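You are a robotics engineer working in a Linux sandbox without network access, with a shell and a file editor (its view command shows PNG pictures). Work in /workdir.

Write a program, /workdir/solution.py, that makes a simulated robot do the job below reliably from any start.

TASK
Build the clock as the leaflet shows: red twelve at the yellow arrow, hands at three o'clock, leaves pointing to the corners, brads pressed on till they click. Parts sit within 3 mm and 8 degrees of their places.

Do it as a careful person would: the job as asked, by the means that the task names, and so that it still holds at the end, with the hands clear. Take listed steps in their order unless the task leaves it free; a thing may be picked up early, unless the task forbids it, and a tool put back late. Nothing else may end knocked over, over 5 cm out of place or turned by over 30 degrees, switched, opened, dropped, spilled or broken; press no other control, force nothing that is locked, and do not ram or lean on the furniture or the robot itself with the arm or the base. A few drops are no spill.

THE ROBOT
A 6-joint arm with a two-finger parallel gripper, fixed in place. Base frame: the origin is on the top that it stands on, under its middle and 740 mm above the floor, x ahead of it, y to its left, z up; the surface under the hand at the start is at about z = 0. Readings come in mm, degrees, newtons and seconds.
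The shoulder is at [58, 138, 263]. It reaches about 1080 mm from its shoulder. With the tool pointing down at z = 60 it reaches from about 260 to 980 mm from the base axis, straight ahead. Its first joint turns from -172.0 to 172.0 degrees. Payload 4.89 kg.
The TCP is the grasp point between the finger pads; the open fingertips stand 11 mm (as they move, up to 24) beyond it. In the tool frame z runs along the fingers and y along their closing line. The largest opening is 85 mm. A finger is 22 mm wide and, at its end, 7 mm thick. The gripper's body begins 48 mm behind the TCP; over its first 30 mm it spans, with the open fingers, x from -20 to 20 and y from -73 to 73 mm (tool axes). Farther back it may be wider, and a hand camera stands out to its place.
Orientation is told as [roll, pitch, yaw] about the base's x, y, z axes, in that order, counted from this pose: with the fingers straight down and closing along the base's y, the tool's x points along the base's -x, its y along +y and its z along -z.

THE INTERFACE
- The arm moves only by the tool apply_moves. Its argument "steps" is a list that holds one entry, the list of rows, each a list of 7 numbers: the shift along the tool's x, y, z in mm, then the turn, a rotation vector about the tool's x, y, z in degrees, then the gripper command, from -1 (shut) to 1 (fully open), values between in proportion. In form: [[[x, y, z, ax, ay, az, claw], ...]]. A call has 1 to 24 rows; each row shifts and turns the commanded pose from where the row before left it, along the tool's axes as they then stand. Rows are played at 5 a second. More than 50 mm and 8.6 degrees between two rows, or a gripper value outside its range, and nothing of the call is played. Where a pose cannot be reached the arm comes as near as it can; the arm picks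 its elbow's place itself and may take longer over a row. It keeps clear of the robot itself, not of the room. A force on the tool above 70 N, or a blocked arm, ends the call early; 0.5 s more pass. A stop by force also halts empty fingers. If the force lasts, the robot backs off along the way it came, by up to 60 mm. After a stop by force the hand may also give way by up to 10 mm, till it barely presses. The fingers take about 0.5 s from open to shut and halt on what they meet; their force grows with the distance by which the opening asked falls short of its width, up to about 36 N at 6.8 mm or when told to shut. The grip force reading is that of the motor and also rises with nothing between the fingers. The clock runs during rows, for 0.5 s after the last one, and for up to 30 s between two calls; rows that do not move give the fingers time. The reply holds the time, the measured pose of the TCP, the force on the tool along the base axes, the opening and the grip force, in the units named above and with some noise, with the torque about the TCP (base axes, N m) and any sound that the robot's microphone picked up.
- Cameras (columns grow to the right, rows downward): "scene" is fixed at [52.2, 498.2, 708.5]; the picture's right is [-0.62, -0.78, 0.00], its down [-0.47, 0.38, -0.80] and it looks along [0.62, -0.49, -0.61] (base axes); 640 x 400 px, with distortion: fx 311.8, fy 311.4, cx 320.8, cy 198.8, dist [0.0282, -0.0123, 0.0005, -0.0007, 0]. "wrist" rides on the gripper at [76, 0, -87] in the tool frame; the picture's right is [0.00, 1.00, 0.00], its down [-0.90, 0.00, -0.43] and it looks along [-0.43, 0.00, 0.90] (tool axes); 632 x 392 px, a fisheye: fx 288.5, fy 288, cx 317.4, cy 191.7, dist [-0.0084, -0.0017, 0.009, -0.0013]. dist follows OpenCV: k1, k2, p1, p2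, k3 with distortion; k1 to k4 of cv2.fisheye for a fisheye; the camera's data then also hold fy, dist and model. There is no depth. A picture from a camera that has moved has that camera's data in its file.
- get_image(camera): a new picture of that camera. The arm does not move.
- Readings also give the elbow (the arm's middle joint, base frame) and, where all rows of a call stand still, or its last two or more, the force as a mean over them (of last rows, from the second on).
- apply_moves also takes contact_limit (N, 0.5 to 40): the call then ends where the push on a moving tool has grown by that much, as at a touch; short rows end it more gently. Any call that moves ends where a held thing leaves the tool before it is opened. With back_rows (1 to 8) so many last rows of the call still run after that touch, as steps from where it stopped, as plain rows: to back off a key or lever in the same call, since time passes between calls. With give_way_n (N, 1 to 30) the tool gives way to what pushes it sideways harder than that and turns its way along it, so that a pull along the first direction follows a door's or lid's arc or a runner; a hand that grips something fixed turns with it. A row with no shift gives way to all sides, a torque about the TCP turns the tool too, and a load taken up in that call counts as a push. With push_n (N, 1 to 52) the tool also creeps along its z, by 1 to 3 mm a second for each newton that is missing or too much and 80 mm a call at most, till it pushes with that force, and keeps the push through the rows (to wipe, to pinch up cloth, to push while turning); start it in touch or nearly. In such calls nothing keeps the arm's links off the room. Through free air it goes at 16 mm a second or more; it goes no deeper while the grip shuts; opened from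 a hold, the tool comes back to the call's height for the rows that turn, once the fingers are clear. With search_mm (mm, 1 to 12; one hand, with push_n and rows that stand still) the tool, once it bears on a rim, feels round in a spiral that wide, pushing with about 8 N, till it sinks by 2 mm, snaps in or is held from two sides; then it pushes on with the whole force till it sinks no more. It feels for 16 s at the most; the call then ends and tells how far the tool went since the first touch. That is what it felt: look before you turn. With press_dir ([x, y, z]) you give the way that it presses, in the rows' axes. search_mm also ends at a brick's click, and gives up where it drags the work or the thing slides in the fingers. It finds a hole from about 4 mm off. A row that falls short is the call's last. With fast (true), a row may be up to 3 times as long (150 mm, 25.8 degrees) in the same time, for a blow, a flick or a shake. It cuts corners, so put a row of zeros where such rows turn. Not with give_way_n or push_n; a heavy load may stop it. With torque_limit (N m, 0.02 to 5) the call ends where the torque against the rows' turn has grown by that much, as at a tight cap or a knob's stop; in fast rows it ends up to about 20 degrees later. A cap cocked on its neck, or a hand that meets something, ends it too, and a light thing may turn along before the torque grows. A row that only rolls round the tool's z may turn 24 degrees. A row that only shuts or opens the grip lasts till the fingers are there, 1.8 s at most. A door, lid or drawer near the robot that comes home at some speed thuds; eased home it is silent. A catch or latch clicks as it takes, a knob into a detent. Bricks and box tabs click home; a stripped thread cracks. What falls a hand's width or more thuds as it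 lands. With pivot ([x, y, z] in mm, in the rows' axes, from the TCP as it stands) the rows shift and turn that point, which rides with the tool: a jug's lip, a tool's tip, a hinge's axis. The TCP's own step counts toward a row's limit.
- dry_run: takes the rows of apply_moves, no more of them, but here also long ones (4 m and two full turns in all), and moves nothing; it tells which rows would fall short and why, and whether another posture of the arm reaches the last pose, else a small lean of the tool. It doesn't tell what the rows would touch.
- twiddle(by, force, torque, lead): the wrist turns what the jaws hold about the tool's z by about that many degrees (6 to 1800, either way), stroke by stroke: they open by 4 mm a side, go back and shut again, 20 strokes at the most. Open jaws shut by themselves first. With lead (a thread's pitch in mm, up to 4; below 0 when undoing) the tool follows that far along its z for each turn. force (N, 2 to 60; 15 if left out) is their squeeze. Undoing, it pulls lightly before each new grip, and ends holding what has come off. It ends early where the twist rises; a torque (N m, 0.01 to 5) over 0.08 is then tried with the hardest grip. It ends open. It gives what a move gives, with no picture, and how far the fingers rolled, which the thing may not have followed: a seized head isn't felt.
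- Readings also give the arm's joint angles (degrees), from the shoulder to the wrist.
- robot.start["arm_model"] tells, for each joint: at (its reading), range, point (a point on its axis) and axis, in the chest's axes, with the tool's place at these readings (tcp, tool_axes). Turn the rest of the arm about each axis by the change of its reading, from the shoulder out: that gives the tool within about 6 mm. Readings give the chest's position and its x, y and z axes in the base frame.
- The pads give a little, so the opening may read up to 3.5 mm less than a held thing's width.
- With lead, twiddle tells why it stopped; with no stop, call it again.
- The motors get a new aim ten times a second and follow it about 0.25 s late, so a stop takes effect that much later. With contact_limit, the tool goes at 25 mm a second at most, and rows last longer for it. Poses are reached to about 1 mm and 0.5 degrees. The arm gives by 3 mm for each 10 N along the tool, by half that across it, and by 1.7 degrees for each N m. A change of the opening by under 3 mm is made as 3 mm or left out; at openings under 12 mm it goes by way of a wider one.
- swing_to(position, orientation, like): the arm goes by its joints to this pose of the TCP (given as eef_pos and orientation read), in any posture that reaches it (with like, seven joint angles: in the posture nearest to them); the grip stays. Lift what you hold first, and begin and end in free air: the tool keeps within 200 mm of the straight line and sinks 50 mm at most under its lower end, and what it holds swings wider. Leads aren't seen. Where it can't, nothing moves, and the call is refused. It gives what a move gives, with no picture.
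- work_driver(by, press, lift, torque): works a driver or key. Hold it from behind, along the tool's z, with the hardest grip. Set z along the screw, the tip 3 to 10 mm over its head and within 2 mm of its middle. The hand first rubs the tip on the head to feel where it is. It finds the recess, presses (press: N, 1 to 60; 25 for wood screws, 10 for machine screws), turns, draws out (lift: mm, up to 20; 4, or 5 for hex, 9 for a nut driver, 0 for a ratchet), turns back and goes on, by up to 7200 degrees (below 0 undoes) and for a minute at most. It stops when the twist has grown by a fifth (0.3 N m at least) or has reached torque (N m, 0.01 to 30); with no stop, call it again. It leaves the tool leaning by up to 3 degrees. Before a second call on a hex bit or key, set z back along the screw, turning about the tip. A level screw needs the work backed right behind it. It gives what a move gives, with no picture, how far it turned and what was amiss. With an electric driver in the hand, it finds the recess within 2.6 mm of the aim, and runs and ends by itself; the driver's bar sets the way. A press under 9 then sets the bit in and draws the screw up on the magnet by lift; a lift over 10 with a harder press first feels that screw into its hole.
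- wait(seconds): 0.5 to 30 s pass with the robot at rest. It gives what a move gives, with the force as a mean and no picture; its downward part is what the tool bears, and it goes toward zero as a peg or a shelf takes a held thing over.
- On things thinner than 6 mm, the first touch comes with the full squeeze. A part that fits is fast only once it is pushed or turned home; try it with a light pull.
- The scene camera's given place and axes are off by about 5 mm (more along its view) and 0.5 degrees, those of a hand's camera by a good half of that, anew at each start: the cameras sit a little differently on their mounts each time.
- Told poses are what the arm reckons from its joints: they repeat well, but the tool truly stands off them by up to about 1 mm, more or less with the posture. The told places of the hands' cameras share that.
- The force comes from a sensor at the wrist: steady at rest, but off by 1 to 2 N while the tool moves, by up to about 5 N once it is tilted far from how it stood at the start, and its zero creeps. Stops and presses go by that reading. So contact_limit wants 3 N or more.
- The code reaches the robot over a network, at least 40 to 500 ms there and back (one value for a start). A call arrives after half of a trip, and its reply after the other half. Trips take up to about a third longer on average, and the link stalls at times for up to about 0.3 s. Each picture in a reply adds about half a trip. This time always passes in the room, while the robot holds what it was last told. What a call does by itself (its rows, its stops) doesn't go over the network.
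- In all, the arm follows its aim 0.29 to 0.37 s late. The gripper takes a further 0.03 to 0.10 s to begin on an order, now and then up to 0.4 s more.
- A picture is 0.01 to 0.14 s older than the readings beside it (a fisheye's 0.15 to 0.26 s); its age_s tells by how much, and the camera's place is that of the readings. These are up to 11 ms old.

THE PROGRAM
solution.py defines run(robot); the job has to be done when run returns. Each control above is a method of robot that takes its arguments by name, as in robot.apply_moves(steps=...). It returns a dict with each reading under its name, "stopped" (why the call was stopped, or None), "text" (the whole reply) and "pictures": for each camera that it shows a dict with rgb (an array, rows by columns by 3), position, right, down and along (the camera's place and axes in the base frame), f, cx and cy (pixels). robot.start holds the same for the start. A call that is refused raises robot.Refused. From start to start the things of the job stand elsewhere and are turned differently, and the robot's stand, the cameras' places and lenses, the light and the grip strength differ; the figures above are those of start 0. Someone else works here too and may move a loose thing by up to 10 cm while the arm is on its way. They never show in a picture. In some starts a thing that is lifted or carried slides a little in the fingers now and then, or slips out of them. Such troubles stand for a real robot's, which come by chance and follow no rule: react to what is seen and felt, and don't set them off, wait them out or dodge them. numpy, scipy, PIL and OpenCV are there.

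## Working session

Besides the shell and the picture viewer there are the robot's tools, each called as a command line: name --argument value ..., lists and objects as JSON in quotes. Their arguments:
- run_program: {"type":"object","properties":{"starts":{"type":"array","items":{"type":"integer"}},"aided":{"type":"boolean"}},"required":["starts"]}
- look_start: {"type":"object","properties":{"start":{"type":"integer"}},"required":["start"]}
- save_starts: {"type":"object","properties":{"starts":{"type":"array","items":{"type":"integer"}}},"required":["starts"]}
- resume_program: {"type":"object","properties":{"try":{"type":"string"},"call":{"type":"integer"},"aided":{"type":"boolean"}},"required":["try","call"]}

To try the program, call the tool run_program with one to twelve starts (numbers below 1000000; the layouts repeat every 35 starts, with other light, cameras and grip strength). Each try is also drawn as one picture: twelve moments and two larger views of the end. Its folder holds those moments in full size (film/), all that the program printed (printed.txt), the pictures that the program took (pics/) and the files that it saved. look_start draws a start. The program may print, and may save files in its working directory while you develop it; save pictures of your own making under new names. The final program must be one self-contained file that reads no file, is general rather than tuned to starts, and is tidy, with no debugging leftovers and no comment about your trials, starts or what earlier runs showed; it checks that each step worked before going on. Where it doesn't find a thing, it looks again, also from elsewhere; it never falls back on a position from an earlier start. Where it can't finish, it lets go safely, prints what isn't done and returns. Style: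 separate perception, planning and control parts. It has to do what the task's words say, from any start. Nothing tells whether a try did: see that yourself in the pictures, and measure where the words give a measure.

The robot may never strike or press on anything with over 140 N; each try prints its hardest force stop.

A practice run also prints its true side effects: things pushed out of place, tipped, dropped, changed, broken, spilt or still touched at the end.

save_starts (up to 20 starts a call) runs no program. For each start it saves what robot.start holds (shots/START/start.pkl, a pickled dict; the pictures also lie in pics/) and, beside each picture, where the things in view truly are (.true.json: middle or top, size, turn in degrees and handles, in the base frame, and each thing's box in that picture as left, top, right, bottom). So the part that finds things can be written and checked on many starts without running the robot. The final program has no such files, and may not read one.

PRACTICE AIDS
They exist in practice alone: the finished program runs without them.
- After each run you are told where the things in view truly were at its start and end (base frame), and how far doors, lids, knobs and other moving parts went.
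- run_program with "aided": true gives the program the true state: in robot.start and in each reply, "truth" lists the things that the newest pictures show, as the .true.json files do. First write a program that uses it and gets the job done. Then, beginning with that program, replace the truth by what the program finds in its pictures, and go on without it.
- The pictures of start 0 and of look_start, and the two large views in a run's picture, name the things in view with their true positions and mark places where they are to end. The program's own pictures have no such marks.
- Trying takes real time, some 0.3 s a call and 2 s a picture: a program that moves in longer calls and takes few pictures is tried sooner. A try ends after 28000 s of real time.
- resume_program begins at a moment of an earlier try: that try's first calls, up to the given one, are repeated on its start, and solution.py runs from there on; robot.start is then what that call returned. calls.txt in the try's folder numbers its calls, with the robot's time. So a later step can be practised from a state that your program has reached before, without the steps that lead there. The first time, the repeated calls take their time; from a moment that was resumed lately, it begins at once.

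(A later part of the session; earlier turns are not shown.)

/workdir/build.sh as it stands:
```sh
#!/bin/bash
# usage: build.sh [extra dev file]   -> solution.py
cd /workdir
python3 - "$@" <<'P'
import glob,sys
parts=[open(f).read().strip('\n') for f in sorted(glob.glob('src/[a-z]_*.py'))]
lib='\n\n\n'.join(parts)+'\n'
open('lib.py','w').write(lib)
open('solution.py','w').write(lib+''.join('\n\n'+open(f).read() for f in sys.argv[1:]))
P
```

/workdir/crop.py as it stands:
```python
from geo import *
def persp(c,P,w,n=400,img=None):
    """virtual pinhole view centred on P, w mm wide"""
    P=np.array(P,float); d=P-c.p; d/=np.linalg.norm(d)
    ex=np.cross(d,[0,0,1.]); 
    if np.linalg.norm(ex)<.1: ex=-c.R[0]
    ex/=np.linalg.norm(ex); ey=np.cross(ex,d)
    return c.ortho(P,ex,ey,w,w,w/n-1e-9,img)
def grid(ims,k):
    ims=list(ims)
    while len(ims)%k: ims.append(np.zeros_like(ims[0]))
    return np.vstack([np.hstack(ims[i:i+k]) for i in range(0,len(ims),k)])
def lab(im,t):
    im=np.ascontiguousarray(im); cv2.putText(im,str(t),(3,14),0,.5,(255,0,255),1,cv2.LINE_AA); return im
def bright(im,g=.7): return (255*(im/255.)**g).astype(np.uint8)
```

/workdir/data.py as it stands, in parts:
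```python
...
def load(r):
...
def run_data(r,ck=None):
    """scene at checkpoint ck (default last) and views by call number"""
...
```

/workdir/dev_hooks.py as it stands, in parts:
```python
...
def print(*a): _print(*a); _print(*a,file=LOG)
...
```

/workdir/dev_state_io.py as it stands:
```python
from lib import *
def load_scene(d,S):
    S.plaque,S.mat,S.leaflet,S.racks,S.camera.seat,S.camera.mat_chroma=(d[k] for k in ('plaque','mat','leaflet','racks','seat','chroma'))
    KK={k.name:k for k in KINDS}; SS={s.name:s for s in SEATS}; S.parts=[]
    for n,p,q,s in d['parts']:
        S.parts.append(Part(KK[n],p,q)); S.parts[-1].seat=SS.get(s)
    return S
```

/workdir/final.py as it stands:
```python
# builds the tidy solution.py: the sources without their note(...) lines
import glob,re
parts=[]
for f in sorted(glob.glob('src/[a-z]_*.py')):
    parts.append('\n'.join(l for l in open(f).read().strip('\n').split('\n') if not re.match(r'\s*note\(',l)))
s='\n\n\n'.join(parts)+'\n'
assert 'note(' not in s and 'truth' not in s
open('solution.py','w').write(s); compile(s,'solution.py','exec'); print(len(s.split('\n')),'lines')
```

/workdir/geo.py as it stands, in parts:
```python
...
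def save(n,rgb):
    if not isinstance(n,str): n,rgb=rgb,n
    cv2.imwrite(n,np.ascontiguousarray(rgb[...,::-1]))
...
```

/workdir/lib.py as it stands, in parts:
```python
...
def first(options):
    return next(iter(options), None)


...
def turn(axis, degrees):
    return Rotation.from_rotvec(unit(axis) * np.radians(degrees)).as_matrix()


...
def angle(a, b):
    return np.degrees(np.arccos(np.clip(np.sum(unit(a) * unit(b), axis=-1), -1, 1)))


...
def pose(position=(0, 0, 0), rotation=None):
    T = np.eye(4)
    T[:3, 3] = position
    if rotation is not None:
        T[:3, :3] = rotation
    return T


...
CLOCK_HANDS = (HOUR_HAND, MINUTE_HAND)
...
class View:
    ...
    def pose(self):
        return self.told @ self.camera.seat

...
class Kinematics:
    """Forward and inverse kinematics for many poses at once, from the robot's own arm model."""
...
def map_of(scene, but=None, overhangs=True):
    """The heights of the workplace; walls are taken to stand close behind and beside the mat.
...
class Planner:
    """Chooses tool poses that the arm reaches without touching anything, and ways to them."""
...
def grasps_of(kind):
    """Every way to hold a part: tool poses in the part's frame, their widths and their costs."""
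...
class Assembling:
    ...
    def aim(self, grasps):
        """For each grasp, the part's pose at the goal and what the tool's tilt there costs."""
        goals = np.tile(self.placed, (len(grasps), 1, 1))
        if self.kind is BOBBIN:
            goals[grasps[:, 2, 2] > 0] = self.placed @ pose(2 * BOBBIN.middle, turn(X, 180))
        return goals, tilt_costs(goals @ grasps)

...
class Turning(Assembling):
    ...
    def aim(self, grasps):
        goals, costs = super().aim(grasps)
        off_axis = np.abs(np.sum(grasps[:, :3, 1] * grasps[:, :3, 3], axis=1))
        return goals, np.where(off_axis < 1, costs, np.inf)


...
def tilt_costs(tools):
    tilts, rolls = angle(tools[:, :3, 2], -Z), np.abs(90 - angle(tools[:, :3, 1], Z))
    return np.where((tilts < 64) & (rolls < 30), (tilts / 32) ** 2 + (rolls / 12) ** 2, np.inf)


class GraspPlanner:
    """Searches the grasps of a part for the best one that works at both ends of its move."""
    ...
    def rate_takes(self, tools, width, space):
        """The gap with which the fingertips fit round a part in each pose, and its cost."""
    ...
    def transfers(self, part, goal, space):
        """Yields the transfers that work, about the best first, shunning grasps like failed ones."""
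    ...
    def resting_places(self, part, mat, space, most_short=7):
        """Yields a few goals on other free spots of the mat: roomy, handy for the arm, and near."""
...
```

resume_program --try "057_start115" --call 966 --aided true

```text
start 115: the program ran to its end; ended at 1861 s after 373 calls; force stops 0; side effects: none; picture: runs/059_start115/film.png
truly, at the start (base frame, mm): clock plaque middle [450.0, -275.0, 35.0], turned -180.0 degrees; cream dial ring middle [215.0, -285.0, 12.0], turned -140.0 degrees; short hour hand middle [654.0, -245.0, 13.0], turned -90.0 degrees; long minute hand middle [748.0, -245.0, 12.0], turned -90.0 degrees; gold gear middle [650.0, -415.0, 14.0], turned -180.0 degrees; teal gear middle [673.0, -283.0, 14.0], turned -175.0 degrees; orange gear middle [879.0, -446.0, 12.0], turned 35.0 degrees; white gear middle [798.0, -271.0, 14.0], turned 106.0 degrees; red cast flower middle [203.0, -490.0, 13.0], turned 123.0 degrees; yellow cast flower middle [66.0, -527.0, 16.0], turned 153.0 degrees; red cast flower middle [32.0, -509.0, 16.0], turned -76.0 degrees; blue cast flower middle [339.0, -436.0, 24.0], turned -22.0 degrees; green leaf sprig middle [86.0, -259.0, 26.0], turned 90.0 degrees; green leaf sprig middle [105.0, -532.0, 14.0], turned -70.0 degrees; silver brad middle [538.0, -427.0, 14.0], turned -142.0 degrees; silver brad middle [492.0, -391.0, 14.0], turned -30.0 degrees
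truly, at the end (base frame, mm): clock plaque middle [450.0, -275.0, 35.0], turned 180.0 degrees; cream dial ring middle [450.0, -274.0, 32.0], turned 179.0 degrees; short hour hand middle [437.0, -274.0, 43.0], turned 87.0 degrees; long minute hand middle [451.0, -298.0, 51.0], turned -179.0 degrees; gold gear middle [548.0, -327.0, 34.0], turned 180.0 degrees; teal gear middle [541.0, -215.0, 35.0], turned -155.0 degrees; orange gear middle [539.0, -272.0, 47.0], turned -11.0 degrees; white gear middle [506.0, -344.0, 47.0], turned 127.0 degrees; wooden bobbin middle [539.0, -271.0, 35.0], turned 42.0 degrees; red cast flower middle [390.0, -207.0, 30.0], turned 31.0 degrees; yellow cast flower middle [353.0, -249.0, 30.0], turned -175.0 degrees; red cast flower middle [353.0, -303.0, 30.0], turned 14.0 degrees; blue cast flower middle [391.0, -343.0, 30.0], turned -53.0 degrees; green leaf sprig middle [332.0, -358.0, 28.0], turned 133.0 degrees; green leaf sprig middle [333.0, -190.0, 28.0], turned 47.0 degrees; silver brad middle [450.0, -275.0, 63.0], turned -126.0 degrees
after hour hand T:[ 0.4 -5.5  0.7] yaw+19.0 tilt 0/0 T:[ 3.9 -0.4 -0.3] yaw+11.0 tilt 3/0
after minute hand T:[ 0.4 -5.5  0.7] yaw+18.0 tilt 0/0 T:[-10.1   1.6  -0.3] yaw-25.0 tilt 3/0
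now put right
after hour hand T:[ 0.4 -4.5  0.7] yaw+18.1 tilt 0/0 T:[-10.2   1.6  -0.3] yaw-24.9 tilt 3/0
after minute hand T:[ 0.4 -4.5  0.7] yaw+18.1 tilt 0/0 T:[-0.2 -0.4 -0.3] yaw+1.1 tilt 3/0
after hour hand T:[ 0.4 -0.4  0.7] yaw+1.0 tilt 0/0 T:[-7.1  0.6 -0.3] yaw-16.0 tilt 3/0
after minute hand T:[ 0.6 -0.9  0.7] yaw+1.0 tilt 0/0 T:[-0.9 -0.8 -0.3] yaw+0.0 tilt 3/0
BUILT T:[ 0.5 -0.6  0.7] yaw+1.0 tilt 0/0 T:[-1.1 -0.5 -0.3] yaw-0.0 tilt 3/0
after hour hand T:[0.5 2.4 0.7] yaw-11.0 tilt 0/0 T:[-5.1 -0.5 -0.3] yaw-11.0 tilt 3/0
after minute hand T:[0.5 2.4 0.7] yaw-11.0 tilt 0/0 T:[ 4.9 -0.5 -0.3] yaw+15.0 tilt 3/0
now put right
after hour hand T:[-0.6  0.7  0.7] yaw-3.0 tilt 0/0 T:[ 6.8  0.8 -0.3] yaw+21.0 tilt 2/0
after minute hand T:[-0.6  0.7  0.7] yaw-3.0 tilt 0/0 T:[-0.2 -0.2 -0.3] yaw+1.0 tilt 3/0
BUILT T:[-0.7  0.5  0.7] yaw-2.9 tilt 0/0 T:[-0.2 -0.4 -0.3] yaw+1.1 tilt 3/0
after minute hand T:[-0.7  0.5  0.7] yaw-2.9 tilt 0/0 T:[ 2.8 -0.4 -0.3] yaw+9.1 tilt 3/0
now put right
after minute hand T:[-0.6  0.5  0.7] yaw-3.0 tilt 0/0 T:[-0.2 -0.5 -0.3] yaw+1.0 tilt 2/0
BUILT T:[-0.6  0.5  0.7] yaw-3.0 tilt 0/0 T:[-0.2 -0.4 -0.3] yaw+1.0 tilt 2/0
```

```bash
cd /workdir && sed -n '/now put right/,/after hour/p' runs/059_start115/log.txt | head -40 | grep -v "plaque\|flower\|leaves" | cut -c1-130
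```

```text
now put right
    1010 on seat 0.57 [ 0.34 -0.53 -0.39] [ 0.    0.08 18.55]
    1010 audit hour hand T:[-0.5 -1.   1.1] yaw-0.4 tilt 0/0
    1010 on seat 0.51 [-0.02 -1.05 -2.1 ] [-0.92  1.73 -0.95]
    1010 audit dial ring T:[-0.9  1.3  2.1] yaw+0.1 tilt 0/2
    1010 on seat 0.59 [ 0.48 -0.56 -1.81] [  0.07   0.03 -24.73]
    1010 audit minute hand T:[-0.9 -0.3  1.5] yaw-0.2 tilt 3/0
    1016 on seat 1.36 [-0.12 -0.42  0.46] [  0.04  -0.1  149.99]
    1016 on seat 1.26 [-0.09 -0.48  1.3 ] [  0.05   0.07 -89.94]
    1016 on seat 1.46 [-0.08  0.22  0.66] [0.04 0.06 0.82]
    1022 on seat 1.23 [-0.41  0.09  0.57] [  0.06  -0.06 105.16]
    1022 on seat 1.5 [-0.11  0.24  0.55] [-0.06  0.05  0.71]
    1022 on seat 1.05 [ 0.03 -0.44  0.83] [ 0.08 -0.03 59.99]
    1028 on seat 0.64 [ 0.12 -0.36 -0.58] [ 0.    0.08 18.57]
after hour hand T:[ 0.4 -4.5  0.7] yaw+18.1 tilt 0/0 T:[-10.2   1.6  -0.3] yaw-24.9 tilt 3/0
now put right
    1196 on seat 0.64 [ 0.69  0.09 -0.73] [ -0.02   0.08 -11.02]
    1196 audit hour hand T:[-0.5 -0.5  1.4] yaw+0.1 tilt 0/0
    1196 on seat 0.55 [ 0.32  0.26 -2.25] [0.92 2.27 0.05]
    1196 audit dial ring T:[-1.3 -0.1  2.3] yaw-1.0 tilt 0/2
    1196 on seat 0.61 [ 0.16  0.15 -1.59] [ 0.08  0.   13.18]
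    1196 audit minute hand T:[-0.5 -1.4  1.3] yaw+1.9 tilt 3/0
    1203 on seat 1.36 [-0.06 -0.4   0.7 ] [  0.04  -0.1  149.99]
    1203 on seat 1.28 [-0.07 -0.63  0.74] [  0.05   0.07 -89.94]
    1203 on seat 1.48 [-0.1  -0.04  0.79] [0.04 0.06 0.11]
```

```bash
cd /workdir && sed -n '/dial ring t=/,/gold gear t=/p' runs/057_start115/log.txt | grep -v "plaque \|gap\|above\|before\|after\|bobbin" | cut -c1-150 | head -60; echo; grep -B8 -A3 "did not close\|found no way" runs/057_start125/log.txt | cut -c1-210
```

```text
== #86 dial ring t=136 cpu=70/248MB
    90 take dial ring [ 215.58 -284.5     8.05] 0.0 w 20 5.5 tilt 0.0 0.08 tip [-26.    45.03   2.5 ] short 5.38
    94 measure 0.78 [-0.39  3.02 -7.95] 0.0
    94 measured [-0.08  1.8  -0.05] [-0.  0. -0.] T:[-0.5 -2.3 -0. ] yaw-0.4 tilt 0/0
    98 grip 18.2 31.5 [ 0.91 -0.24 -0.2 ]
   #101  [474.6, -319.3, 115.7] F [0.0, 0.1, 0.6] op 0.0 22.7 {'stopped in row 9': 'the held thing left the tool; the commanded pose is now the measur
dial ring: the part has slipped out of the fingers
    119 take dial ring [ 372.73 -281.46   32.57] 4.6 w 20 5.5 tilt 4.6 0.08 tip [ 26.   -45.03   2.5 ] short 5.29
    124 measure 0.96 [-0.21 -0.05 -0.06] 0.4
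    124 measured [-0.92 -0.68 -0.43] [ 0.21 -0.34 -1.  ] T:[-0.3 -0.5  0.6] yaw-1.1 tilt 5/5
    126 grip 18.6 31.8 [ 0.24  0.47 -0.35]
    133 in hand 0.56 0.59 [ 1.06 -0.07  0.  ] 0.0 [ 1.05 -0.    0.67] [ 0.   -0.53  0.  ]
    135 height 5.71 5.04 [-0.5  0.8  1.2]
    138 on seat 1.0 [ 3.36  1.04 -2.7 ] [ 0.31  1.05 -1.95]
    138 seated T:[-3.9 -1.4  2.7] yaw+0.9 tilt 0/1 T:[-0.6 -0.3  0. ] yaw-1.1 tilt 0/0
    155 measure 1.54 [ 0.02  0.01 -0.07] 0.0
    155 measured [ 0.02  0.01 -0.07] [-0. -0.  0.] T:[-0.5 -0.8  0.6] yaw+0.0 tilt 0/180
    158 grip 16.0 31.5 [ 0.26  0.41 -0.33]
    165 in hand 0.5 0.52 [0.28 0.16 0.  ] -0.0 [ 0.3   0.17 -0.19] [-0.   -2.08  0.01]
    167 height 2.26 1.6 [0.1 0.1 1.4]
    170 on seat 1.26 [ 0.18  0.26 -0.99] [0.08 0.01 2.5 ]
    170 seated T:[-0.8 -0.9  1.6] yaw+0.0 tilt 0/0 T:[-0.7 -0.6  0.6] yaw+0.0 tilt 0/0
    188 measure 1.18 [-0.04 -0.06  0.18] 0.0
    188 measured [-0.04 -0.06  0.18] [-0.  0. -0.] T:[-0.8 -0.9  0.7] yaw+0.0 tilt 0/180
    192 grip 15.6 31.6 [-0.26  0.65 -0.92]
    199 in hand 0.52 0.48 [1.93 0.12 0.  ] 0.0 [0.35 0.13 1.57] [ 0.   -2.58 -0.  ]
    201 height 1.46 1.6 [-0.2 -2.1  2.6]
    204 on seat 1.37 [ 0.05  0.51 -0.88] [  0.06  -0.06 107.52]
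    204 seated T:[-0.9 -0.2  1.4] yaw+0.0 tilt 0/0 T:[-0.8  0.3  0.5] yaw+0.0 tilt 0/0
== #205 teal gear t=312 cpu=99/265MB
    209 take teal gear [ 673.5  -282.15    8.49] 0.0 w 16.0 5.5 tilt 0.0 0.08 tip [0.  0.  5.5] short 0.0
    213 measure 0.1 [-0.99  4.34 -0.29] 0.0
teal gear: the part does not seem to lie as it did
    224 take teal gear [ 728.83 -332.26   28.1 ] 101.06 w 47.6 5.5 tilt 47.07 53.92 tip [ 0.    2.83 -0.06] short 9.82
    228 measure 0.45 [ 1.13 -0.67 -2.18] 15.55
teal gear: the part does not seem to lie as it did
    239 take teal gear [ 731.01 -350.52    7.86] 0.0 w 16.0 5.5 tilt 0.0 0.08 tip [0.  0.  5.5] short 0.0
    243 measure 1.12 [0.01 0.05 0.1 ] 0.0
    243 measured [0.03 0.05 0.14] [ 0.  0. -0.] T:[-1.  -0.5 -0. ] yaw+0.0 tilt 0/0
    245 grip 16.0 32.1 [-0.14 -0.05  0.24]
    252 in hand 0.29 0.3 [-0.19  0.44  0.  ] -0.0 [ 0.21  0.43 -0.51] [-0.   -1.44  0.  ]
    254 height 2.46 1.6 [ 0.  -0.4  1.3]
    257 on seat 1.07 [0.23 0.44 0.54] [  0.02  -0.12 179.97]
    257 seated T:[-0.3 -1.4 -0.6] yaw+0.0 tilt 0/0 T:[-0.  -0.9 -0. ] yaw+0.0 tilt 0/0
== #258 gold gear t=370 cpu=106/265MB

   #373 {'push_n': 15} [468.1, 162.0, 76.5] F [-3.5, -0.1, 14.3] op 0.0 13.1 {'heard': 'snap'}
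    373 press 15 -1.32
== #375 brad of the gold gear t=483 cpu=94/281MB
    379 take brad [567.29  33.27   7.6 ] 0.0 w 16 5.5 tilt 0.0 0.05 tip [ 5.3 -5.3  1.5] short 0.0
    383 measure 0.92 [ 0.31  0.02 -1.17] 5.11
    383 gap -2.26
    383 measured [ 2.03  0.08 -1.71] [3.74 3.47 0.  ] T:none
    384 grip 26.7 0.1 [ 0.22  0.28 -1.48]
brad of the gold gear: the jaws did not close on the part as planned
    404 take brad [567.33  33.22   6.96] 0.0 w 16 5.5 tilt 0.0 0.05 tip [ 5.3 -5.3  2.5] short 0.0
    409 measure 1.08 [0.03 0.04 0.01] 0.0
    409 measured [ 0.43 -0.13  1.04] [-0. -0. -0.] T:none
--
    551 above [ 0.05 -0.27]
    552 height 2.05 1.6 [0.2 0.  0.4]
    555 plaque 0.8 [-0.17  0.15  0.  ] 
    555 on seat 1.2 [-0.    0.15  0.12] [ -0.06  -0.02 134.94]
    555 seated T:[ 0.7 -0.3  0.2] yaw+0.0 tilt 0/0 T:[ 0.7 -0.1  0.3] yaw+0.0 tilt 0/0
== #556 upper red flower t=703 cpu=106/299MB
    560 take red flower [ 357.32 -198.77   22.51] 0.0 w 35 5.5 tilt 18.0 17.97 tip [ 1.   -1.74  5.82] short 0.0
   #563  [357.0, -174.3, 81.1] F [-0.1, 0.2, 0.0] op 45.9 0.0 {'out of reach, approached as far as the arm can': "row 6 (row 6: the arm would meet the robot's body; short by 14.0 mm and 1.0 degrees)"}
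upper red flower: the hand found no way to the part
    567 take red flower [ 357.32 -198.77   22.51] 0.0 w 35 5.5 tilt 18.0 17.99 tip [-0.   -2.98  9.29] short 0.0
    570 measure 1.45 [-0.04  0.5  -0.43] 0.0
    570 measured [-0.01  0.43 -0.51] [ 0. -0. -0.] T:[ 1.7 -0.7 -0. ] yaw+0.0 tilt 0/0
```

```bash
cd /workdir && grep -B7 -A2 "did not close\|no way\|not seem" runs/057_start124/log.txt | cut -c1-170
```

```text
== #97 dial ring t=146 cpu=82/239MB
    101 take dial ring [353.32 -48.93   7.63] 0.0 w 20 5.5 tilt 0.0 0.09 tip [-26.    45.03   2.5 ] short 5.36
    106 measure 0.23 [-2.28  0.5  -1.83] 0.0
dial ring: the part does not seem to lie as it did
    117 take dial ring [321.03  -8.47   7.44] 0.0 w 20 5.5 tilt 0.0 0.09 tip [-26.    45.03   2.5 ] short 5.36
    121 measure 1.44 [-0.1  -0.15  0.18] 0.0
--
    414 after  T:[-0.2  0.8  0.2] yaw-0.4 tilt 0/0
    415 above [0.25 0.22]
    416 height 1.13 1.6 [0.1 0.4 0.4]
    419 plaque 0.8 [ 0.04 -0.28  0.  ] 
    419 on seat 1.12 [ 0.01  0.29 -0.47] [ 0.06 -0.06  0.01]
    419 seated T:[ 0.1 -0.2 -1.5] yaw-0.1 tilt 8/0 T:[ 0.1  0.1 -1.9] yaw-0.0 tilt 8/0
== #420 brad of the teal gear t=572 cpu=126/287MB
brad of the teal gear: there is no way to grip the part
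    438 take brad [550.52   2.91   7.72] 0.0 w 16 5.5 tilt 0.0 0.09 tip [0.  0.  1.5] short 0.0
    443 measure 0.99 [ 1.49 -0.95 -3.32] 0.0
--
    575 seated T:none T:none
    580 press 15 0.38
   #581 {'push_n': 28} [573.5, 188.8, 89.6] F [-8.3, -1.0, 27.3] op 0.0 11.2 {'heard': 'snap'}
    581 press 28 -0.62
== #583 brad of the hands t=769 cpu=138/301MB
    587 take brad [576.5   42.78   7.11] 0.0 w 16 4.0 tilt 0.0 0.09 tip [ 2.83 -2.83  2.5 ] short 0.0
    591 measure 0.54 [-0.19  0.46 -0.98] 0.0
brad of the hands: the part does not seem to lie as it did
    609 take brad [576.26  42.6    7.29] 0.0 w 16 4.0 tilt 0.0 0.09 tip [ 2.83 -2.83  2.5 ] short 0.0
    613 measure 0.55 [-0.52  0.54  0.89] 2.13
    613 measured [0. 0. 0.] [0. 0. 0.] T:none
    614 grip 24.0 0.1 [ -0.13  -0.39 -13.37]
brad of the hands: the jaws did not close on the part as planned
    634 take brad [576.28  42.51   7.24] 0.0 w 16 4.0 tilt 0.0 0.09 tip [ 2.83 -2.83  2.5 ] short 0.0
    639 measure 1.04 [-0.04  0.    0.03] 0.0
```

```bash
cd /workdir && cp -r src src_v37 && ./build.sh && python3 final.py && awk 'length>110' solution.py; free -m | head -2
```

```text
2786 lines
               total        used        free      shared  buff/cache   available
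Mem:            3984         282        3749          13         152        3701
```

run_program --starts '[212,214,217,218,219,223]'

```text
start 212: the program ran to its end; ended at 2537 s after 1131 calls; force stops 0; side effects: none; picture: runs/060_start212/film.png
truly, at the start (base frame, mm): clock plaque middle [442.0, 53.0, 35.0], turned -135.0 degrees; cream dial ring middle [283.0, -120.0, 12.0], turned -95.0 degrees; short hour hand middle [565.0, 218.0, 13.0], turned -45.0 degrees; long minute hand middle [631.0, 285.0, 12.0], turned -45.0 degrees; gold gear middle [682.0, 95.0, 14.0], turned -135.0 degrees; teal gear middle [619.0, 159.0, 14.0], turned -135.0 degrees; orange gear middle [801.0, 93.0, 10.0], turned 66.0 degrees; wooden bobbin middle [725.0, 176.0, 15.0], turned -49.0 degrees; white gear middle [822.0, 240.0, 14.0], turned -67.0 degrees; wooden bobbin middle [740.0, 231.0, 15.0], turned 14.0 degrees; red cast flower middle [385.0, -216.0, 28.0], turned -135.0 degrees; yellow cast flower middle [323.0, -377.0, 16.0], turned 35.0 degrees; red cast flower middle [354.0, -309.0, 24.0], turned 159.0 degrees; blue cast flower middle [435.0, -166.0, 28.0], turned -135.0 degrees; green leaf sprig middle [173.0, -193.0, 26.0], turned 135.0 degrees; green leaf sprig middle [223.0, -243.0, 26.0], turned 135.0 degrees
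truly, at the end (base frame, mm): clock plaque middle [442.0, 53.0, 35.0], turned -135.0 degrees; cream dial ring middle [442.0, 52.0, 32.0], turned -135.0 degrees; short hour hand middle [470.0, 147.0, 41.0], turned 62.0 degrees; long minute hand middle [631.0, 285.0, 12.0], turned -45.0 degrees; gold gear middle [547.0, 84.0, 34.0], turned -135.0 degrees; teal gear middle [468.0, 162.0, 34.0], turned -135.0 degrees; orange gear middle [502.0, 117.0, 48.0], turned 140.0 degrees; wooden bobbin middle [503.0, 118.0, 35.0], turned -50.0 degrees; white gear middle [530.0, 43.0, 47.0], turned -96.0 degrees; wooden bobbin middle [530.0, 43.0, 35.0], turned -16.0 degrees; red cast flower middle [671.0, 180.0, 18.0], turned -66.0 degrees; yellow cast flower middle [323.0, -377.0, 16.0], turned 35.0 degrees; red cast flower middle [520.0, 263.0, 18.0], turned -105.0 degrees; blue cast flower middle [435.0, -166.0, 28.0], turned -135.0 degrees; green leaf sprig middle [565.0, 186.0, 22.0], turned 83.0 degrees; green leaf sprig middle [293.0, -119.0, 19.0], turned -22.0 degrees
hour hand: the part has slipped out of the fingers
hour hand: the part does not seem to lie as it did
hour hand: the part has slipped out of the fingers
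hour hand: there is no way to grip the part
hour hand: there is no way to grip the part
hour hand: there is no way to grip the part
hour hand: the part does not seem to lie as it did
hour hand: there is no way to grip the part
hour hand: there is no way to grip the part
hour hand: there is no way to grip the part
Not finished: the hour hand could not be put in place. Still to be put in place: hour hand, minute hand, brad of the teal gear, brad of the gold gear, brad of the white gear, brad of the orange gear, brad of the hands, blue flower, upper red flower, yellow flower, lower red flower, upper leaves, lower leaves.

start 214: the program ran to its end; ended at 1242 s after 815 calls; force stops 0; side effects: none; picture: runs/060_start214/film.png
truly, at the start (base frame, mm): clock plaque middle [442.0, 53.0, 35.0], turned -135.0 degrees; cream dial ring middle [283.0, -120.0, 12.0], turned -95.0 degrees; short hour hand middle [565.0, 218.0, 13.0], turned -45.0 degrees; long minute hand middle [632.0, 285.0, 12.0], turned -45.0 degrees; gold gear middle [693.0, 109.0, 14.0], turned -34.0 degrees; teal gear middle [588.0, 167.0, 14.0], turned -38.0 degrees; orange gear middle [766.0, 225.0, 14.0], turned 53.0 degrees; wooden bobbin middle [782.0, 112.0, 15.0], turned -98.0 degrees; white gear middle [876.0, 234.0, 10.0], turned -94.0 degrees; wooden bobbin middle [800.0, 286.0, 15.0], turned 138.0 degrees; red cast flower middle [385.0, -216.0, 28.0], turned -135.0 degrees; yellow cast flower middle [253.0, -369.0, 16.0], turned 126.0 degrees; red cast flower middle [353.0, -336.0, 16.0], turned 80.0 degrees; blue cast flower middle [450.0, -130.0, 24.0], turned 167.0 degrees; green leaf sprig middle [173.0, -193.0, 26.0], turned 135.0 degrees; green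 leaf sprig middle [215.0, -271.0, 19.0], turned 107.0 degrees
truly, at the end (base frame, mm): clock plaque middle [442.0, 53.0, 35.0], turned -135.0 degrees; cream dial ring middle [443.0, 52.0, 32.0], turned -135.0 degrees; short hour hand middle [433.0, 44.0, 43.0], turned 132.0 degrees; long minute hand middle [459.0, 36.0, 51.0], turned -135.0 degrees; gold gear middle [547.0, 85.0, 34.0], turned -33.0 degrees; teal gear middle [468.0, 161.0, 34.0], turned -38.0 degrees; orange gear middle [502.0, 117.0, 47.0], turned 54.0 degrees; wooden bobbin middle [530.0, 43.0, 35.0], turned -112.0 degrees; white gear middle [529.0, 43.0, 47.0], turned -154.0 degrees; wooden bobbin middle [502.0, 117.0, 35.0], turned 113.0 degrees; red cast flower middle [393.0, -36.0, 30.0], turned -134.0 degrees; yellow cast flower middle [354.0, 2.0, 30.0], turned 124.0 degrees; red cast flower middle [352.0, 58.0, 30.0], turned -12.0 degrees; blue cast flower middle [448.0, -37.0, 30.0], turned 166.0 degrees; green leaf sprig middle [418.0, -90.0, 28.0], turned 176.0 degrees; green leaf sprig middle [300.0, 29.0, 28.0], turned 93.0 degrees
lower leaves: the jaws did not close on the part as planned
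lower leaves: the jaws did not close on the part as planned
lower leaves: the jaws did not close on the part as planned
The clock is built.

start 217: the program ran to its end; ended at 1071 s after 728 calls; force stops 0; side effects: none; picture: runs/060_start217/film.png
truly, at the start (base frame, mm): clock plaque middle [442.0, 53.0, 35.0], turned -135.0 degrees; cream dial ring middle [283.0, -120.0, 12.0], turned -95.0 degrees; short hour hand middle [565.0, 218.0, 13.0], turned -45.0 degrees; long minute hand middle [632.0, 285.0, 12.0], turned -45.0 degrees; gold gear middle [652.0, 90.0, 14.0], turned 28.0 degrees; teal gear middle [601.0, 157.0, 14.0], turned 80.0 degrees; orange gear middle [735.0, 261.0, 14.0], turned -34.0 degrees; wooden bobbin middle [866.0, 155.0, 7.0], turned -46.0 degrees; white gear middle [762.0, 106.0, 14.0], turned 142.0 degrees; wooden bobbin middle [623.0, 227.0, 15.0], turned 153.0 degrees; red cast flower middle [315.0, -364.0, 16.0], turned 97.0 degrees; yellow cast flower middle [265.0, -296.0, 24.0], turned -132.0 degrees; red cast flower middle [336.0, -265.0, 28.0], turned -69.0 degrees; blue cast flower middle [435.0, -166.0, 28.0], turned -135.0 degrees; green leaf sprig middle [173.0, -193.0, 26.0], turned 135.0 degrees; green leaf sprig middle [374.0, -332.0, 14.0], turned -95.0 degrees
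truly, at the end (base frame, mm): clock plaque middle [442.0, 53.0, 35.0], turned -135.0 degrees; cream dial ring middle [443.0, 52.0, 32.0], turned -136.0 degrees; short hour hand middle [433.0, 43.0, 43.0], turned 136.0 degrees; long minute hand middle [459.0, 37.0, 51.0], turned -133.0 degrees; gold gear middle [548.0, 84.0, 34.0], turned 24.0 degrees; teal gear middle [468.0, 160.0, 34.0], turned 80.0 degrees; orange gear middle [502.0, 117.0, 47.0], turned -50.0 degrees; wooden bobbin middle [503.0, 117.0, 35.0], turned -47.0 degrees; white gear middle [530.0, 43.0, 47.0], turned 157.0 degrees; wooden bobbin middle [530.0, 43.0, 35.0], turned 124.0 degrees; red cast flower middle [352.0, 58.0, 30.0], turned 18.0 degrees; yellow cast flower middle [354.0, 2.0, 30.0], turned 166.0 degrees; red cast flower middle [393.0, -36.0, 30.0], turned -72.0 degrees; blue cast flower middle [448.0, -37.0, 30.0], turned -135.0 degrees; green leaf sprig middle [417.0, -90.0, 28.0], turned 178.0 degrees; green leaf sprig middle [300.0, 29.0, 28.0], turned 93.0 degrees
The clock is built.

start 218: the program ran to its end; ended at 1093 s after 781 calls; force stops 0; side effects: none; picture: runs/060_start218/film.png
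truly, at the start (base frame, mm): clock plaque middle [477.0, 88.0, 35.0], turned -135.0 degrees; cream dial ring middle [318.0, -85.0, 12.0], turned -95.0 degrees; short hour hand middle [600.0, 253.0, 13.0], turned -45.0 degrees; long minute hand middle [667.0, 320.0, 12.0], turned -45.0 degrees; gold gear middle [718.0, 131.0, 14.0], turned -135.0 degrees; teal gear middle [619.0, 228.0, 14.0], turned 54.0 degrees; orange gear middle [795.0, 195.0, 14.0], turned -23.0 degrees; wooden bobbin middle [815.0, 334.0, 15.0], turned -30.0 degrees; white gear middle [905.0, 244.0, 14.0], turned -4.0 degrees; wooden bobbin middle [745.0, 243.0, 15.0], turned 0.0 degrees; red cast flower middle [443.0, -272.0, 16.0], turned 168.0 degrees; yellow cast flower middle [306.0, -313.0, 24.0], turned -165.0 degrees; red cast flower middle [378.0, -337.0, 16.0], turned 15.0 degrees; blue cast flower middle [470.0, -131.0, 28.0], turned -135.0 degrees; green leaf sprig middle [209.0, -158.0, 26.0], turned 135.0 degrees; green leaf sprig middle [274.0, -259.0, 22.0], turned 58.0 degrees
truly, at the end (base frame, mm): clock plaque middle [478.0, 88.0, 35.0], turned -135.0 degrees; cream dial ring middle [478.0, 88.0, 32.0], turned -135.0 degrees; short hour hand middle [468.0, 80.0, 43.0], turned 133.0 degrees; long minute hand middle [494.0, 72.0, 51.0], turned -136.0 degrees; gold gear middle [583.0, 121.0, 34.0], turned -135.0 degrees; teal gear middle [504.0, 197.0, 34.0], turned 54.0 degrees; orange gear middle [537.0, 153.0, 47.0], turned -22.0 degrees; wooden bobbin middle [538.0, 153.0, 35.0], turned -45.0 degrees; white gear middle [565.0, 79.0, 47.0], turned -20.0 degrees; red cast flower middle [388.0, 93.0, 30.0], turned 165.0 degrees; yellow cast flower middle [390.0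, 38.0, 30.0], turned -105.0 degrees; red cast flower middle [428.0, -1.0, 30.0], turned 60.0 degrees; blue cast flower middle [483.0, -2.0, 30.0], turned -149.0 degrees; green leaf sprig middle [335.0, 65.0, 28.0], turned 92.0 degrees; green leaf sprig middle [452.0, -54.0, 28.0], turned 178.0 degrees; silver brad middle [565.0, 78.0, 60.0], turned -136.0 degrees
upper leaves: the part has slipped out of the fingers
The clock is built.

start 219: the program ran to its end; ended at 980 s after 663 calls; force stops 0; side effects: none; picture: runs/060_start219/film.png
truly, at the start (base frame, mm): clock plaque middle [513.0, 124.0, 35.0], turned -135.0 degrees; cream dial ring middle [354.0, -49.0, 12.0], turned -95.0 degrees; short hour hand middle [635.0, 289.0, 12.0], turned -45.0 degrees; long minute hand middle [702.0, 356.0, 12.0], turned -45.0 degrees; gold gear middle [753.0, 166.0, 14.0], turned -135.0 degrees; teal gear middle [657.0, 275.0, 15.0], turned 41.0 degrees; orange gear middle [856.0, 395.0, 11.0], turned 17.0 degrees; wooden bobbin middle [788.0, 253.0, 15.0], turned 176.0 degrees; white gear middle [916.0, 266.0, 14.0], turned 105.0 degrees; wooden bobbin middle [740.0, 343.0, 15.0], turned 150.0 degrees; red cast flower middle [425.0, -272.0, 16.0], turned -160.0 degrees; yellow cast flower middle [272.0, -227.0, 24.0], turned -51.0 degrees; red cast flower middle [302.0, -307.0, 16.0], turned -149.0 degrees; blue cast flower middle [506.0, -95.0, 28.0], turned -135.0 degrees; green leaf sprig middle [244.0, -122.0, 26.0], turned 135.0 degrees; green leaf sprig middle [494.0, -213.0, 14.0], turned 117.0 degrees
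truly, at the end (base frame, mm): clock plaque middle [513.0, 124.0, 35.0], turned -135.0 degrees; cream dial ring middle [514.0, 123.0, 32.0], turned -135.0 degrees; short hour hand middle [725.0, 247.0, 13.0], turned 123.0 degrees; long minute hand middle [702.0, 356.0, 12.0], turned -45.0 degrees; gold gear middle [618.0, 155.0, 34.0], turned -135.0 degrees; teal gear middle [539.0, 232.0, 34.0], turned 37.0 degrees; orange gear middle [573.0, 188.0, 47.0], turned -24.0 degrees; wooden bobbin middle [600.0, 113.0, 35.0], turned 160.0 degrees; white gear middle [601.0, 113.0, 47.0], turned 90.0 degrees; wooden bobbin middle [572.0, 188.0, 35.0], turned 136.0 degrees; red cast flower middle [425.0, -272.0, 16.0], turned -160.0 degrees; yellow cast flower middle [272.0, -227.0, 24.0], turned -51.0 degrees; red cast flower middle [302.0, -307.0, 16.0], turned -149.0 degrees; blue cast flower middle [505.0, -96.0, 28.0], turned -135.0 degrees; green leaf sprig middle [245.0, -123.0, 26.0], turned 135.0 degrees; green leaf sprig middle [494.0, -213.0, 14.0], turned 117.0 degrees
hour hand: the part has slipped out of the fingers
Not finished: the hour hand could not be put in place. Still to be put in place: hour hand, minute hand, brad of the teal gear, brad of the gold gear, brad of the white gear, brad of the orange gear, brad of the hands, blue flower, upper red flower, yellow flower, lower red flower, upper leaves, lower leaves.

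start 223: the program ran to its end; ended at 1030 s after 739 calls; force stops 0; side effects: none; picture: runs/060_start223/film.png
truly, at the start (base frame, mm): clock plaque middle [442.0, 53.0, 35.0], turned -135.0 degrees; cream dial ring middle [283.0, -120.0, 12.0], turned -95.0 degrees; short hour hand middle [565.0, 218.0, 13.0], turned -45.0 degrees; long minute hand middle [632.0, 285.0, 12.0], turned -45.0 degrees; gold gear middle [682.0, 95.0, 14.0], turned -135.0 degrees; teal gear middle [619.0, 159.0, 14.0], turned -135.0 degrees; orange gear middle [784.0, 119.0, 14.0], turned 170.0 degrees; wooden bobbin middle [632.0, 230.0, 15.0], turned -49.0 degrees; white gear middle [834.0, 254.0, 14.0], turned 22.0 degrees; wooden bobbin middle [683.0, 284.0, 15.0], turned -19.0 degrees; red cast flower middle [385.0, -216.0, 28.0], turned -135.0 degrees; yellow cast flower middle [290.0, -381.0, 14.0], turned 50.0 degrees; red cast flower middle [349.0, -295.0, 24.0], turned 50.0 degrees; blue cast flower middle [435.0, -166.0, 28.0], turned -135.0 degrees; green leaf sprig middle [173.0, -193.0, 26.0], turned 135.0 degrees; green leaf sprig middle [181.0, -322.0, 12.0], turned -112.0 degrees
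truly, at the end (base frame, mm): clock plaque middle [442.0, 53.0, 35.0], turned -135.0 degrees; cream dial ring middle [443.0, 52.0, 32.0], turned -136.0 degrees; short hour hand middle [433.0, 44.0, 43.0], turned 135.0 degrees; long minute hand middle [458.0, 36.0, 51.0], turned -136.0 degrees; gold gear middle [548.0, 84.0, 34.0], turned -135.0 degrees; teal gear middle [469.0, 161.0, 34.0], turned -135.0 degrees; orange gear middle [502.0, 118.0, 47.0], turned 170.0 degrees; white gear middle [530.0, 43.0, 47.0], turned -7.0 degrees; wooden bobbin middle [502.0, 118.0, 35.0], turned -28.0 degrees; red cast flower middle [393.0, -37.0, 30.0], turned -135.0 degrees; yellow cast flower middle [354.0, 3.0, 30.0], turned -173.0 degrees; red cast flower middle [352.0, 58.0, 30.0], turned -39.0 degrees; blue cast flower middle [448.0, -37.0, 30.0], turned -134.0 degrees; green leaf sprig middle [418.0, -90.0, 28.0], turned 178.0 degrees; green leaf sprig middle [299.0, 30.0, 28.0], turned 91.0 degrees; silver brad middle [502.0, 117.0, 60.0], turned -159.0 degrees
The clock is built.
```

View /workdir/runs/060_start219/film.png

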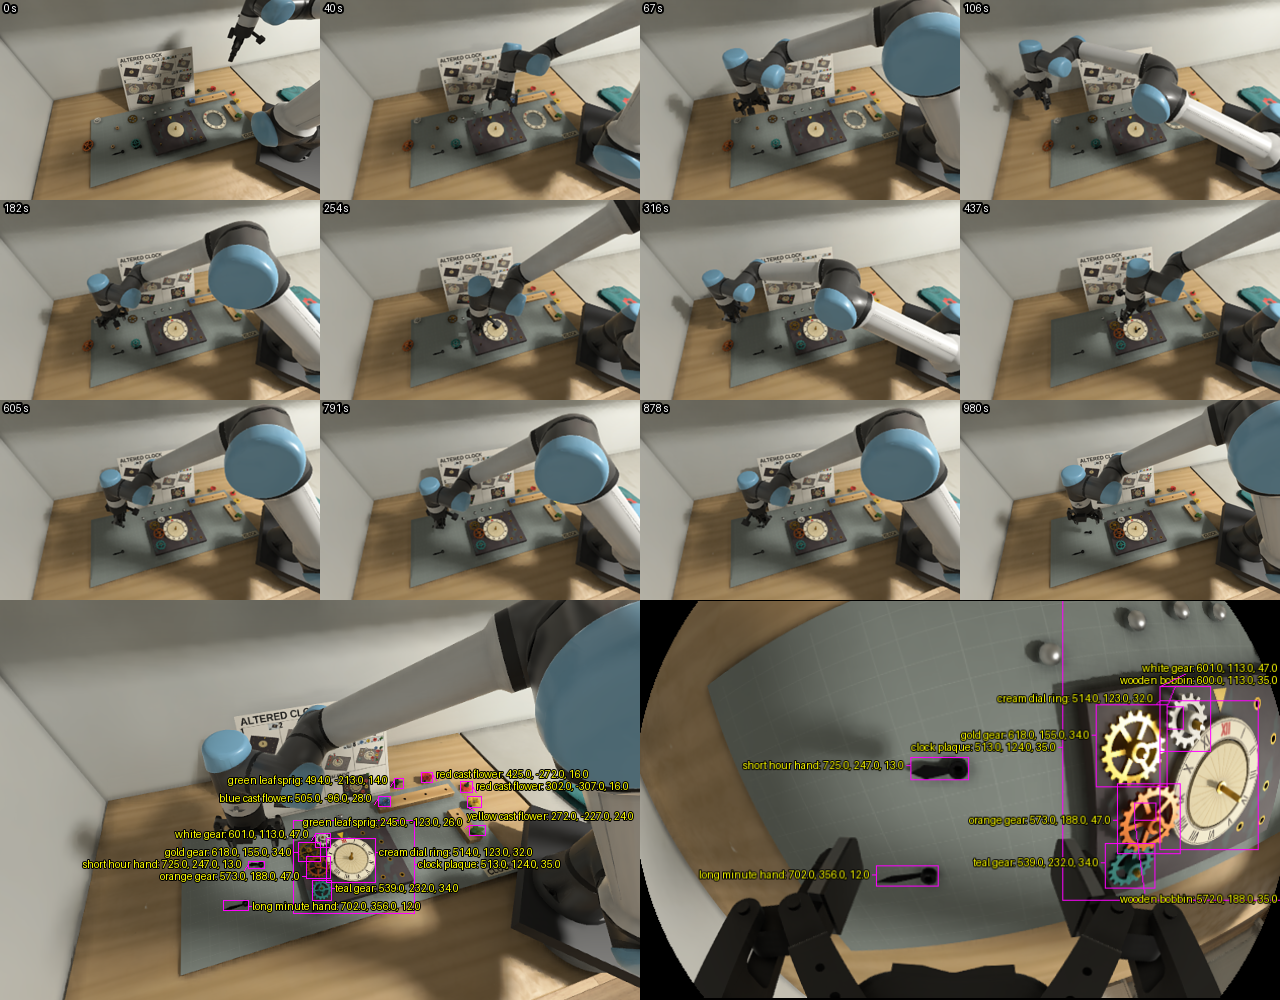

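```bash
cd /workdir && ls runs/060_start219/pics | wc -l; ls runs/060_start212/pics | wc -l; cat >> data.py <<'E'
def raw(r):
    """(call number, picture dict) of each wrist picture of a run without checkpoints"""
    fs=sorted(glob.glob(f'runs/{r}/pics/*_wrist.png'),key=lambda f:int(f.split('/')[-1].split('_')[0]))[1:]
    ns=[int(l.split()[0]) for l in open(f'runs/{r}/calls.txt') if 'get_image' in l]
    return dict(zip(ns,fs))
def pic(f):
    p=json.load(open(f[:-3]+'json')); p['rgb']=cv2.imread(f)[...,::-1].copy(); return p
E
cat > t_a.py <<'E'
import lib,sys; lib.note=lambda *a:None
from data import *
R=raw(sys.argv[1]); ns=[n for n in R if int(sys.argv[2])<=n<=int(sys.argv[3])]; print(len(R),ns)
save('v/a.png',grid([lab(bright(cv2.resize(pic(R[n])['rgb'][20:330,130:500],(266,223),interpolation=cv2.INTER_AREA)).copy(),str(n)) for n in ns[:30]],6))
E
python3 t_a.py 060_start219 300 470
```

```text
230
604
113 [300, 303, 307, 316, 330, 333, 341, 353, 356, 364, 378, 381, 389, 401, 404, 412, 425, 428, 436, 448, 451, 459]
```

View /workdir/v/a.png

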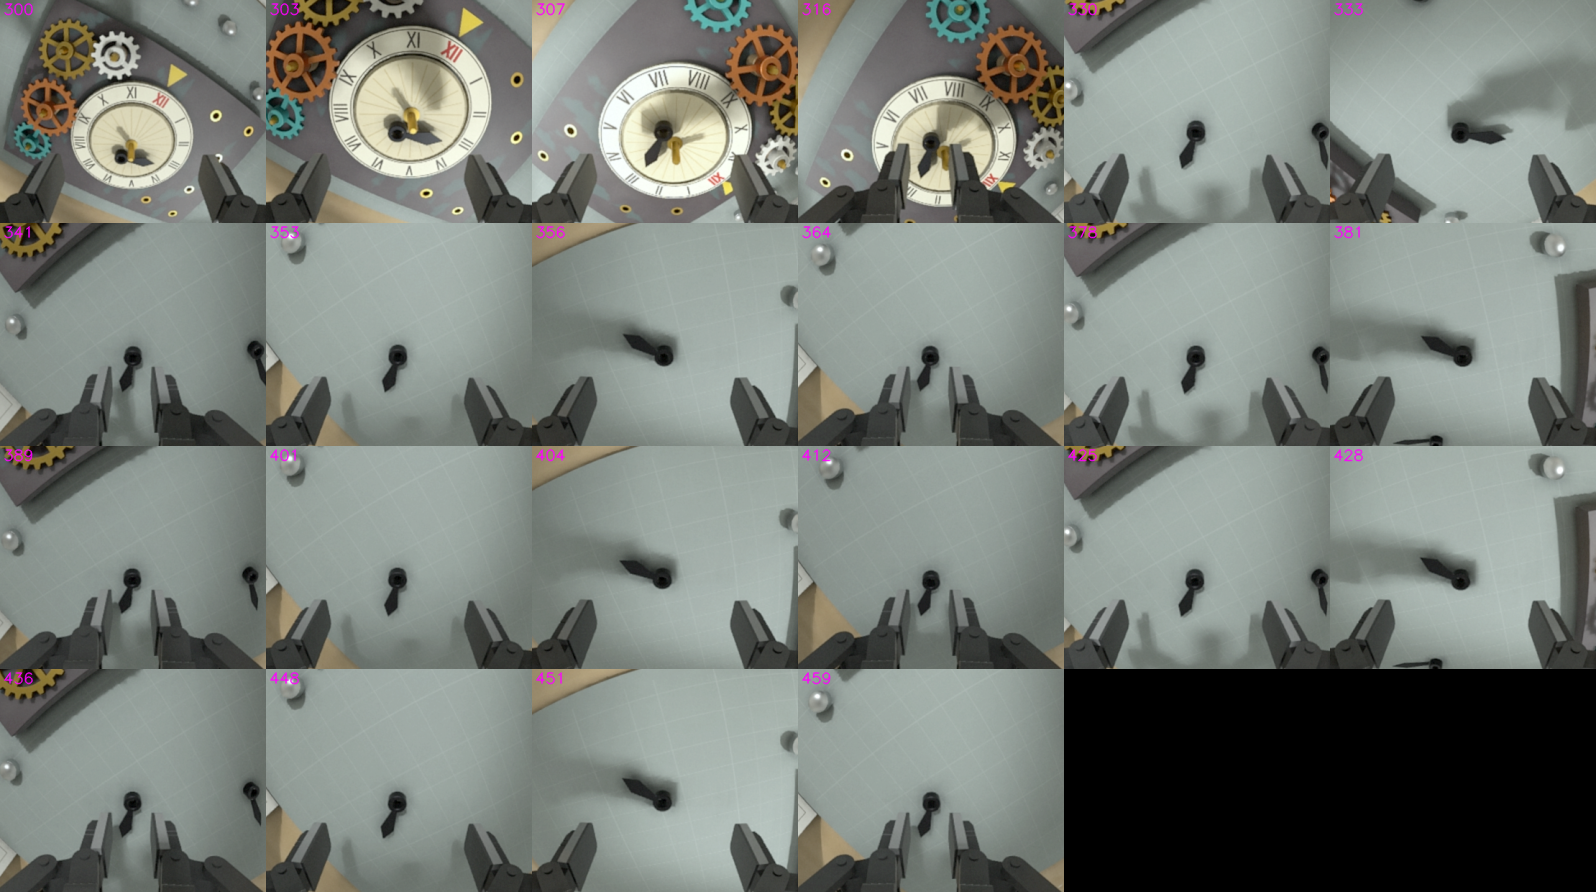

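```bash
cd /workdir && grep "hour hand t=" runs/057_start124/log.txt runs/057_start122/log.txt; cat > t_c.py <<'E'
import lib; lib.note=lambda *a:None
from data import *
C,_=pickle.load(open('runs/057_start124/ck.pkl','rb')); ck=[k for k in C if C[k]['name']=='hour hand'][0]
S,V=run_data('057_start124',ck)
G=GraspPlanner(Planner(Kinematics(V.C[ck]['start'])))
for kind in CLOCK_HANDS:
  p=[p for p in S.parts if p.kind is kind][0]; old=p.pose
  for yaw in (0,123,240):
    p.pose=pose((725,247,16.7),turn(Z,yaw)@turn(Y,180)); sp=map_of(S,p)
    g=first(G.resting_places(p,S.mat,sp))
    grasps,w,c=grasps_of(kind); c=c+tilt_costs(p.pose@grasps); ok=np.isfinite(c); goals,gc=g.aim(grasps[ok]); tl=angle(goals[:,:3,2],Z)
    gaps,ex=G.rate_takes(p.pose@grasps[ok].astype(float),14,sp)
    print(kind.name,ok.sum(),(tl<100).sum(),np.isfinite(ex).sum(),(np.isfinite(ex)&(tl<100)).sum(),'max take tilt',angle((p.pose@grasps[ok])[np.isfinite(ex),:3,2],-Z).max())
    for t in itertools.islice(G.transfers(p,g,sp),1):
        print('   ',angle((p.pose@t.grasp)[:3,2],-Z),angle((t.goal@t.grasp)[:3,2],-Z),'goal tilt',angle(t.goal[:3,2],Z),'blade z',t.goal[2,1],t.short)
  p.pose=old
E
OMP_NUM_THREADS=1 python3 t_c.py; python3 t_a.py 060_start212 270 520; cat runs/060_start212/printed.txt | head -3
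```

```text
runs/057_start124/log.txt:== #338 hour hand t=451 cpu=116/281MB
runs/057_start122/log.txt:== #282 hour hand t=379 cpu=88/266MB
hour hand 9566 5596 894 96 max take tilt 42.0000013089145
    35.99999957481962 60.00000066667604 goal tilt 84.0000006614222 blade z -0.9606343656714377 0.0
hour hand 9566 5596 894 96 max take tilt 42.0000013089145
    17.99999903962186 60.00000176672133 goal tilt 101.99999997271277 blade z 0.9448180063384604 4.701429900552518
hour hand 9566 5596 894 96 max take tilt 42.000001308914506
    35.99999957472644 60.00000066667604 goal tilt 84.0000006614222 blade z -0.9606343656714377 0.0
minute hand 11308 6692 1032 110 max take tilt 42.0000013089145
    35.99999957481962 60.00000066667604 goal tilt 84.0000006614222 blade z -0.9606343656714377 0.0
minute hand 11308 6692 1032 110 max take tilt 42.0000013089145
    17.99999903962186 60.00000176672133 goal tilt 101.99999997271277 blade z 0.9448180063384604 4.701429900552518
minute hand 11308 6692 1032 110 max take tilt 42.000001308914506
    35.99999957472644 60.00000066667604 goal tilt 84.0000006614222 blade z -0.9606343656714377 0.0
300 [270, 273, 282, 291, 294, 297, 300, 303, 306, 309, 312, 315, 318, 321, 324, 327, 330, 333, 336, 339, 342, 345, 348, 351, 354, 357, 360, 363, 366, 369, 378, 383, 387, 390, 393, 396, 399, 407, 416, 419, 422, 426, 429, 432, 435, 438, 441, 445, 448, 452, 455, 458, 461, 464, 467, 470, 473, 476, 479, 482, 485, 488, 491, 494, 497, 500, 503, 506, 509, 512, 515, 518]
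hour hand: the part has slipped out of the fingers
hour hand: the part does not seem to lie as it did
hour hand: the part has slipped out of the fingers
```

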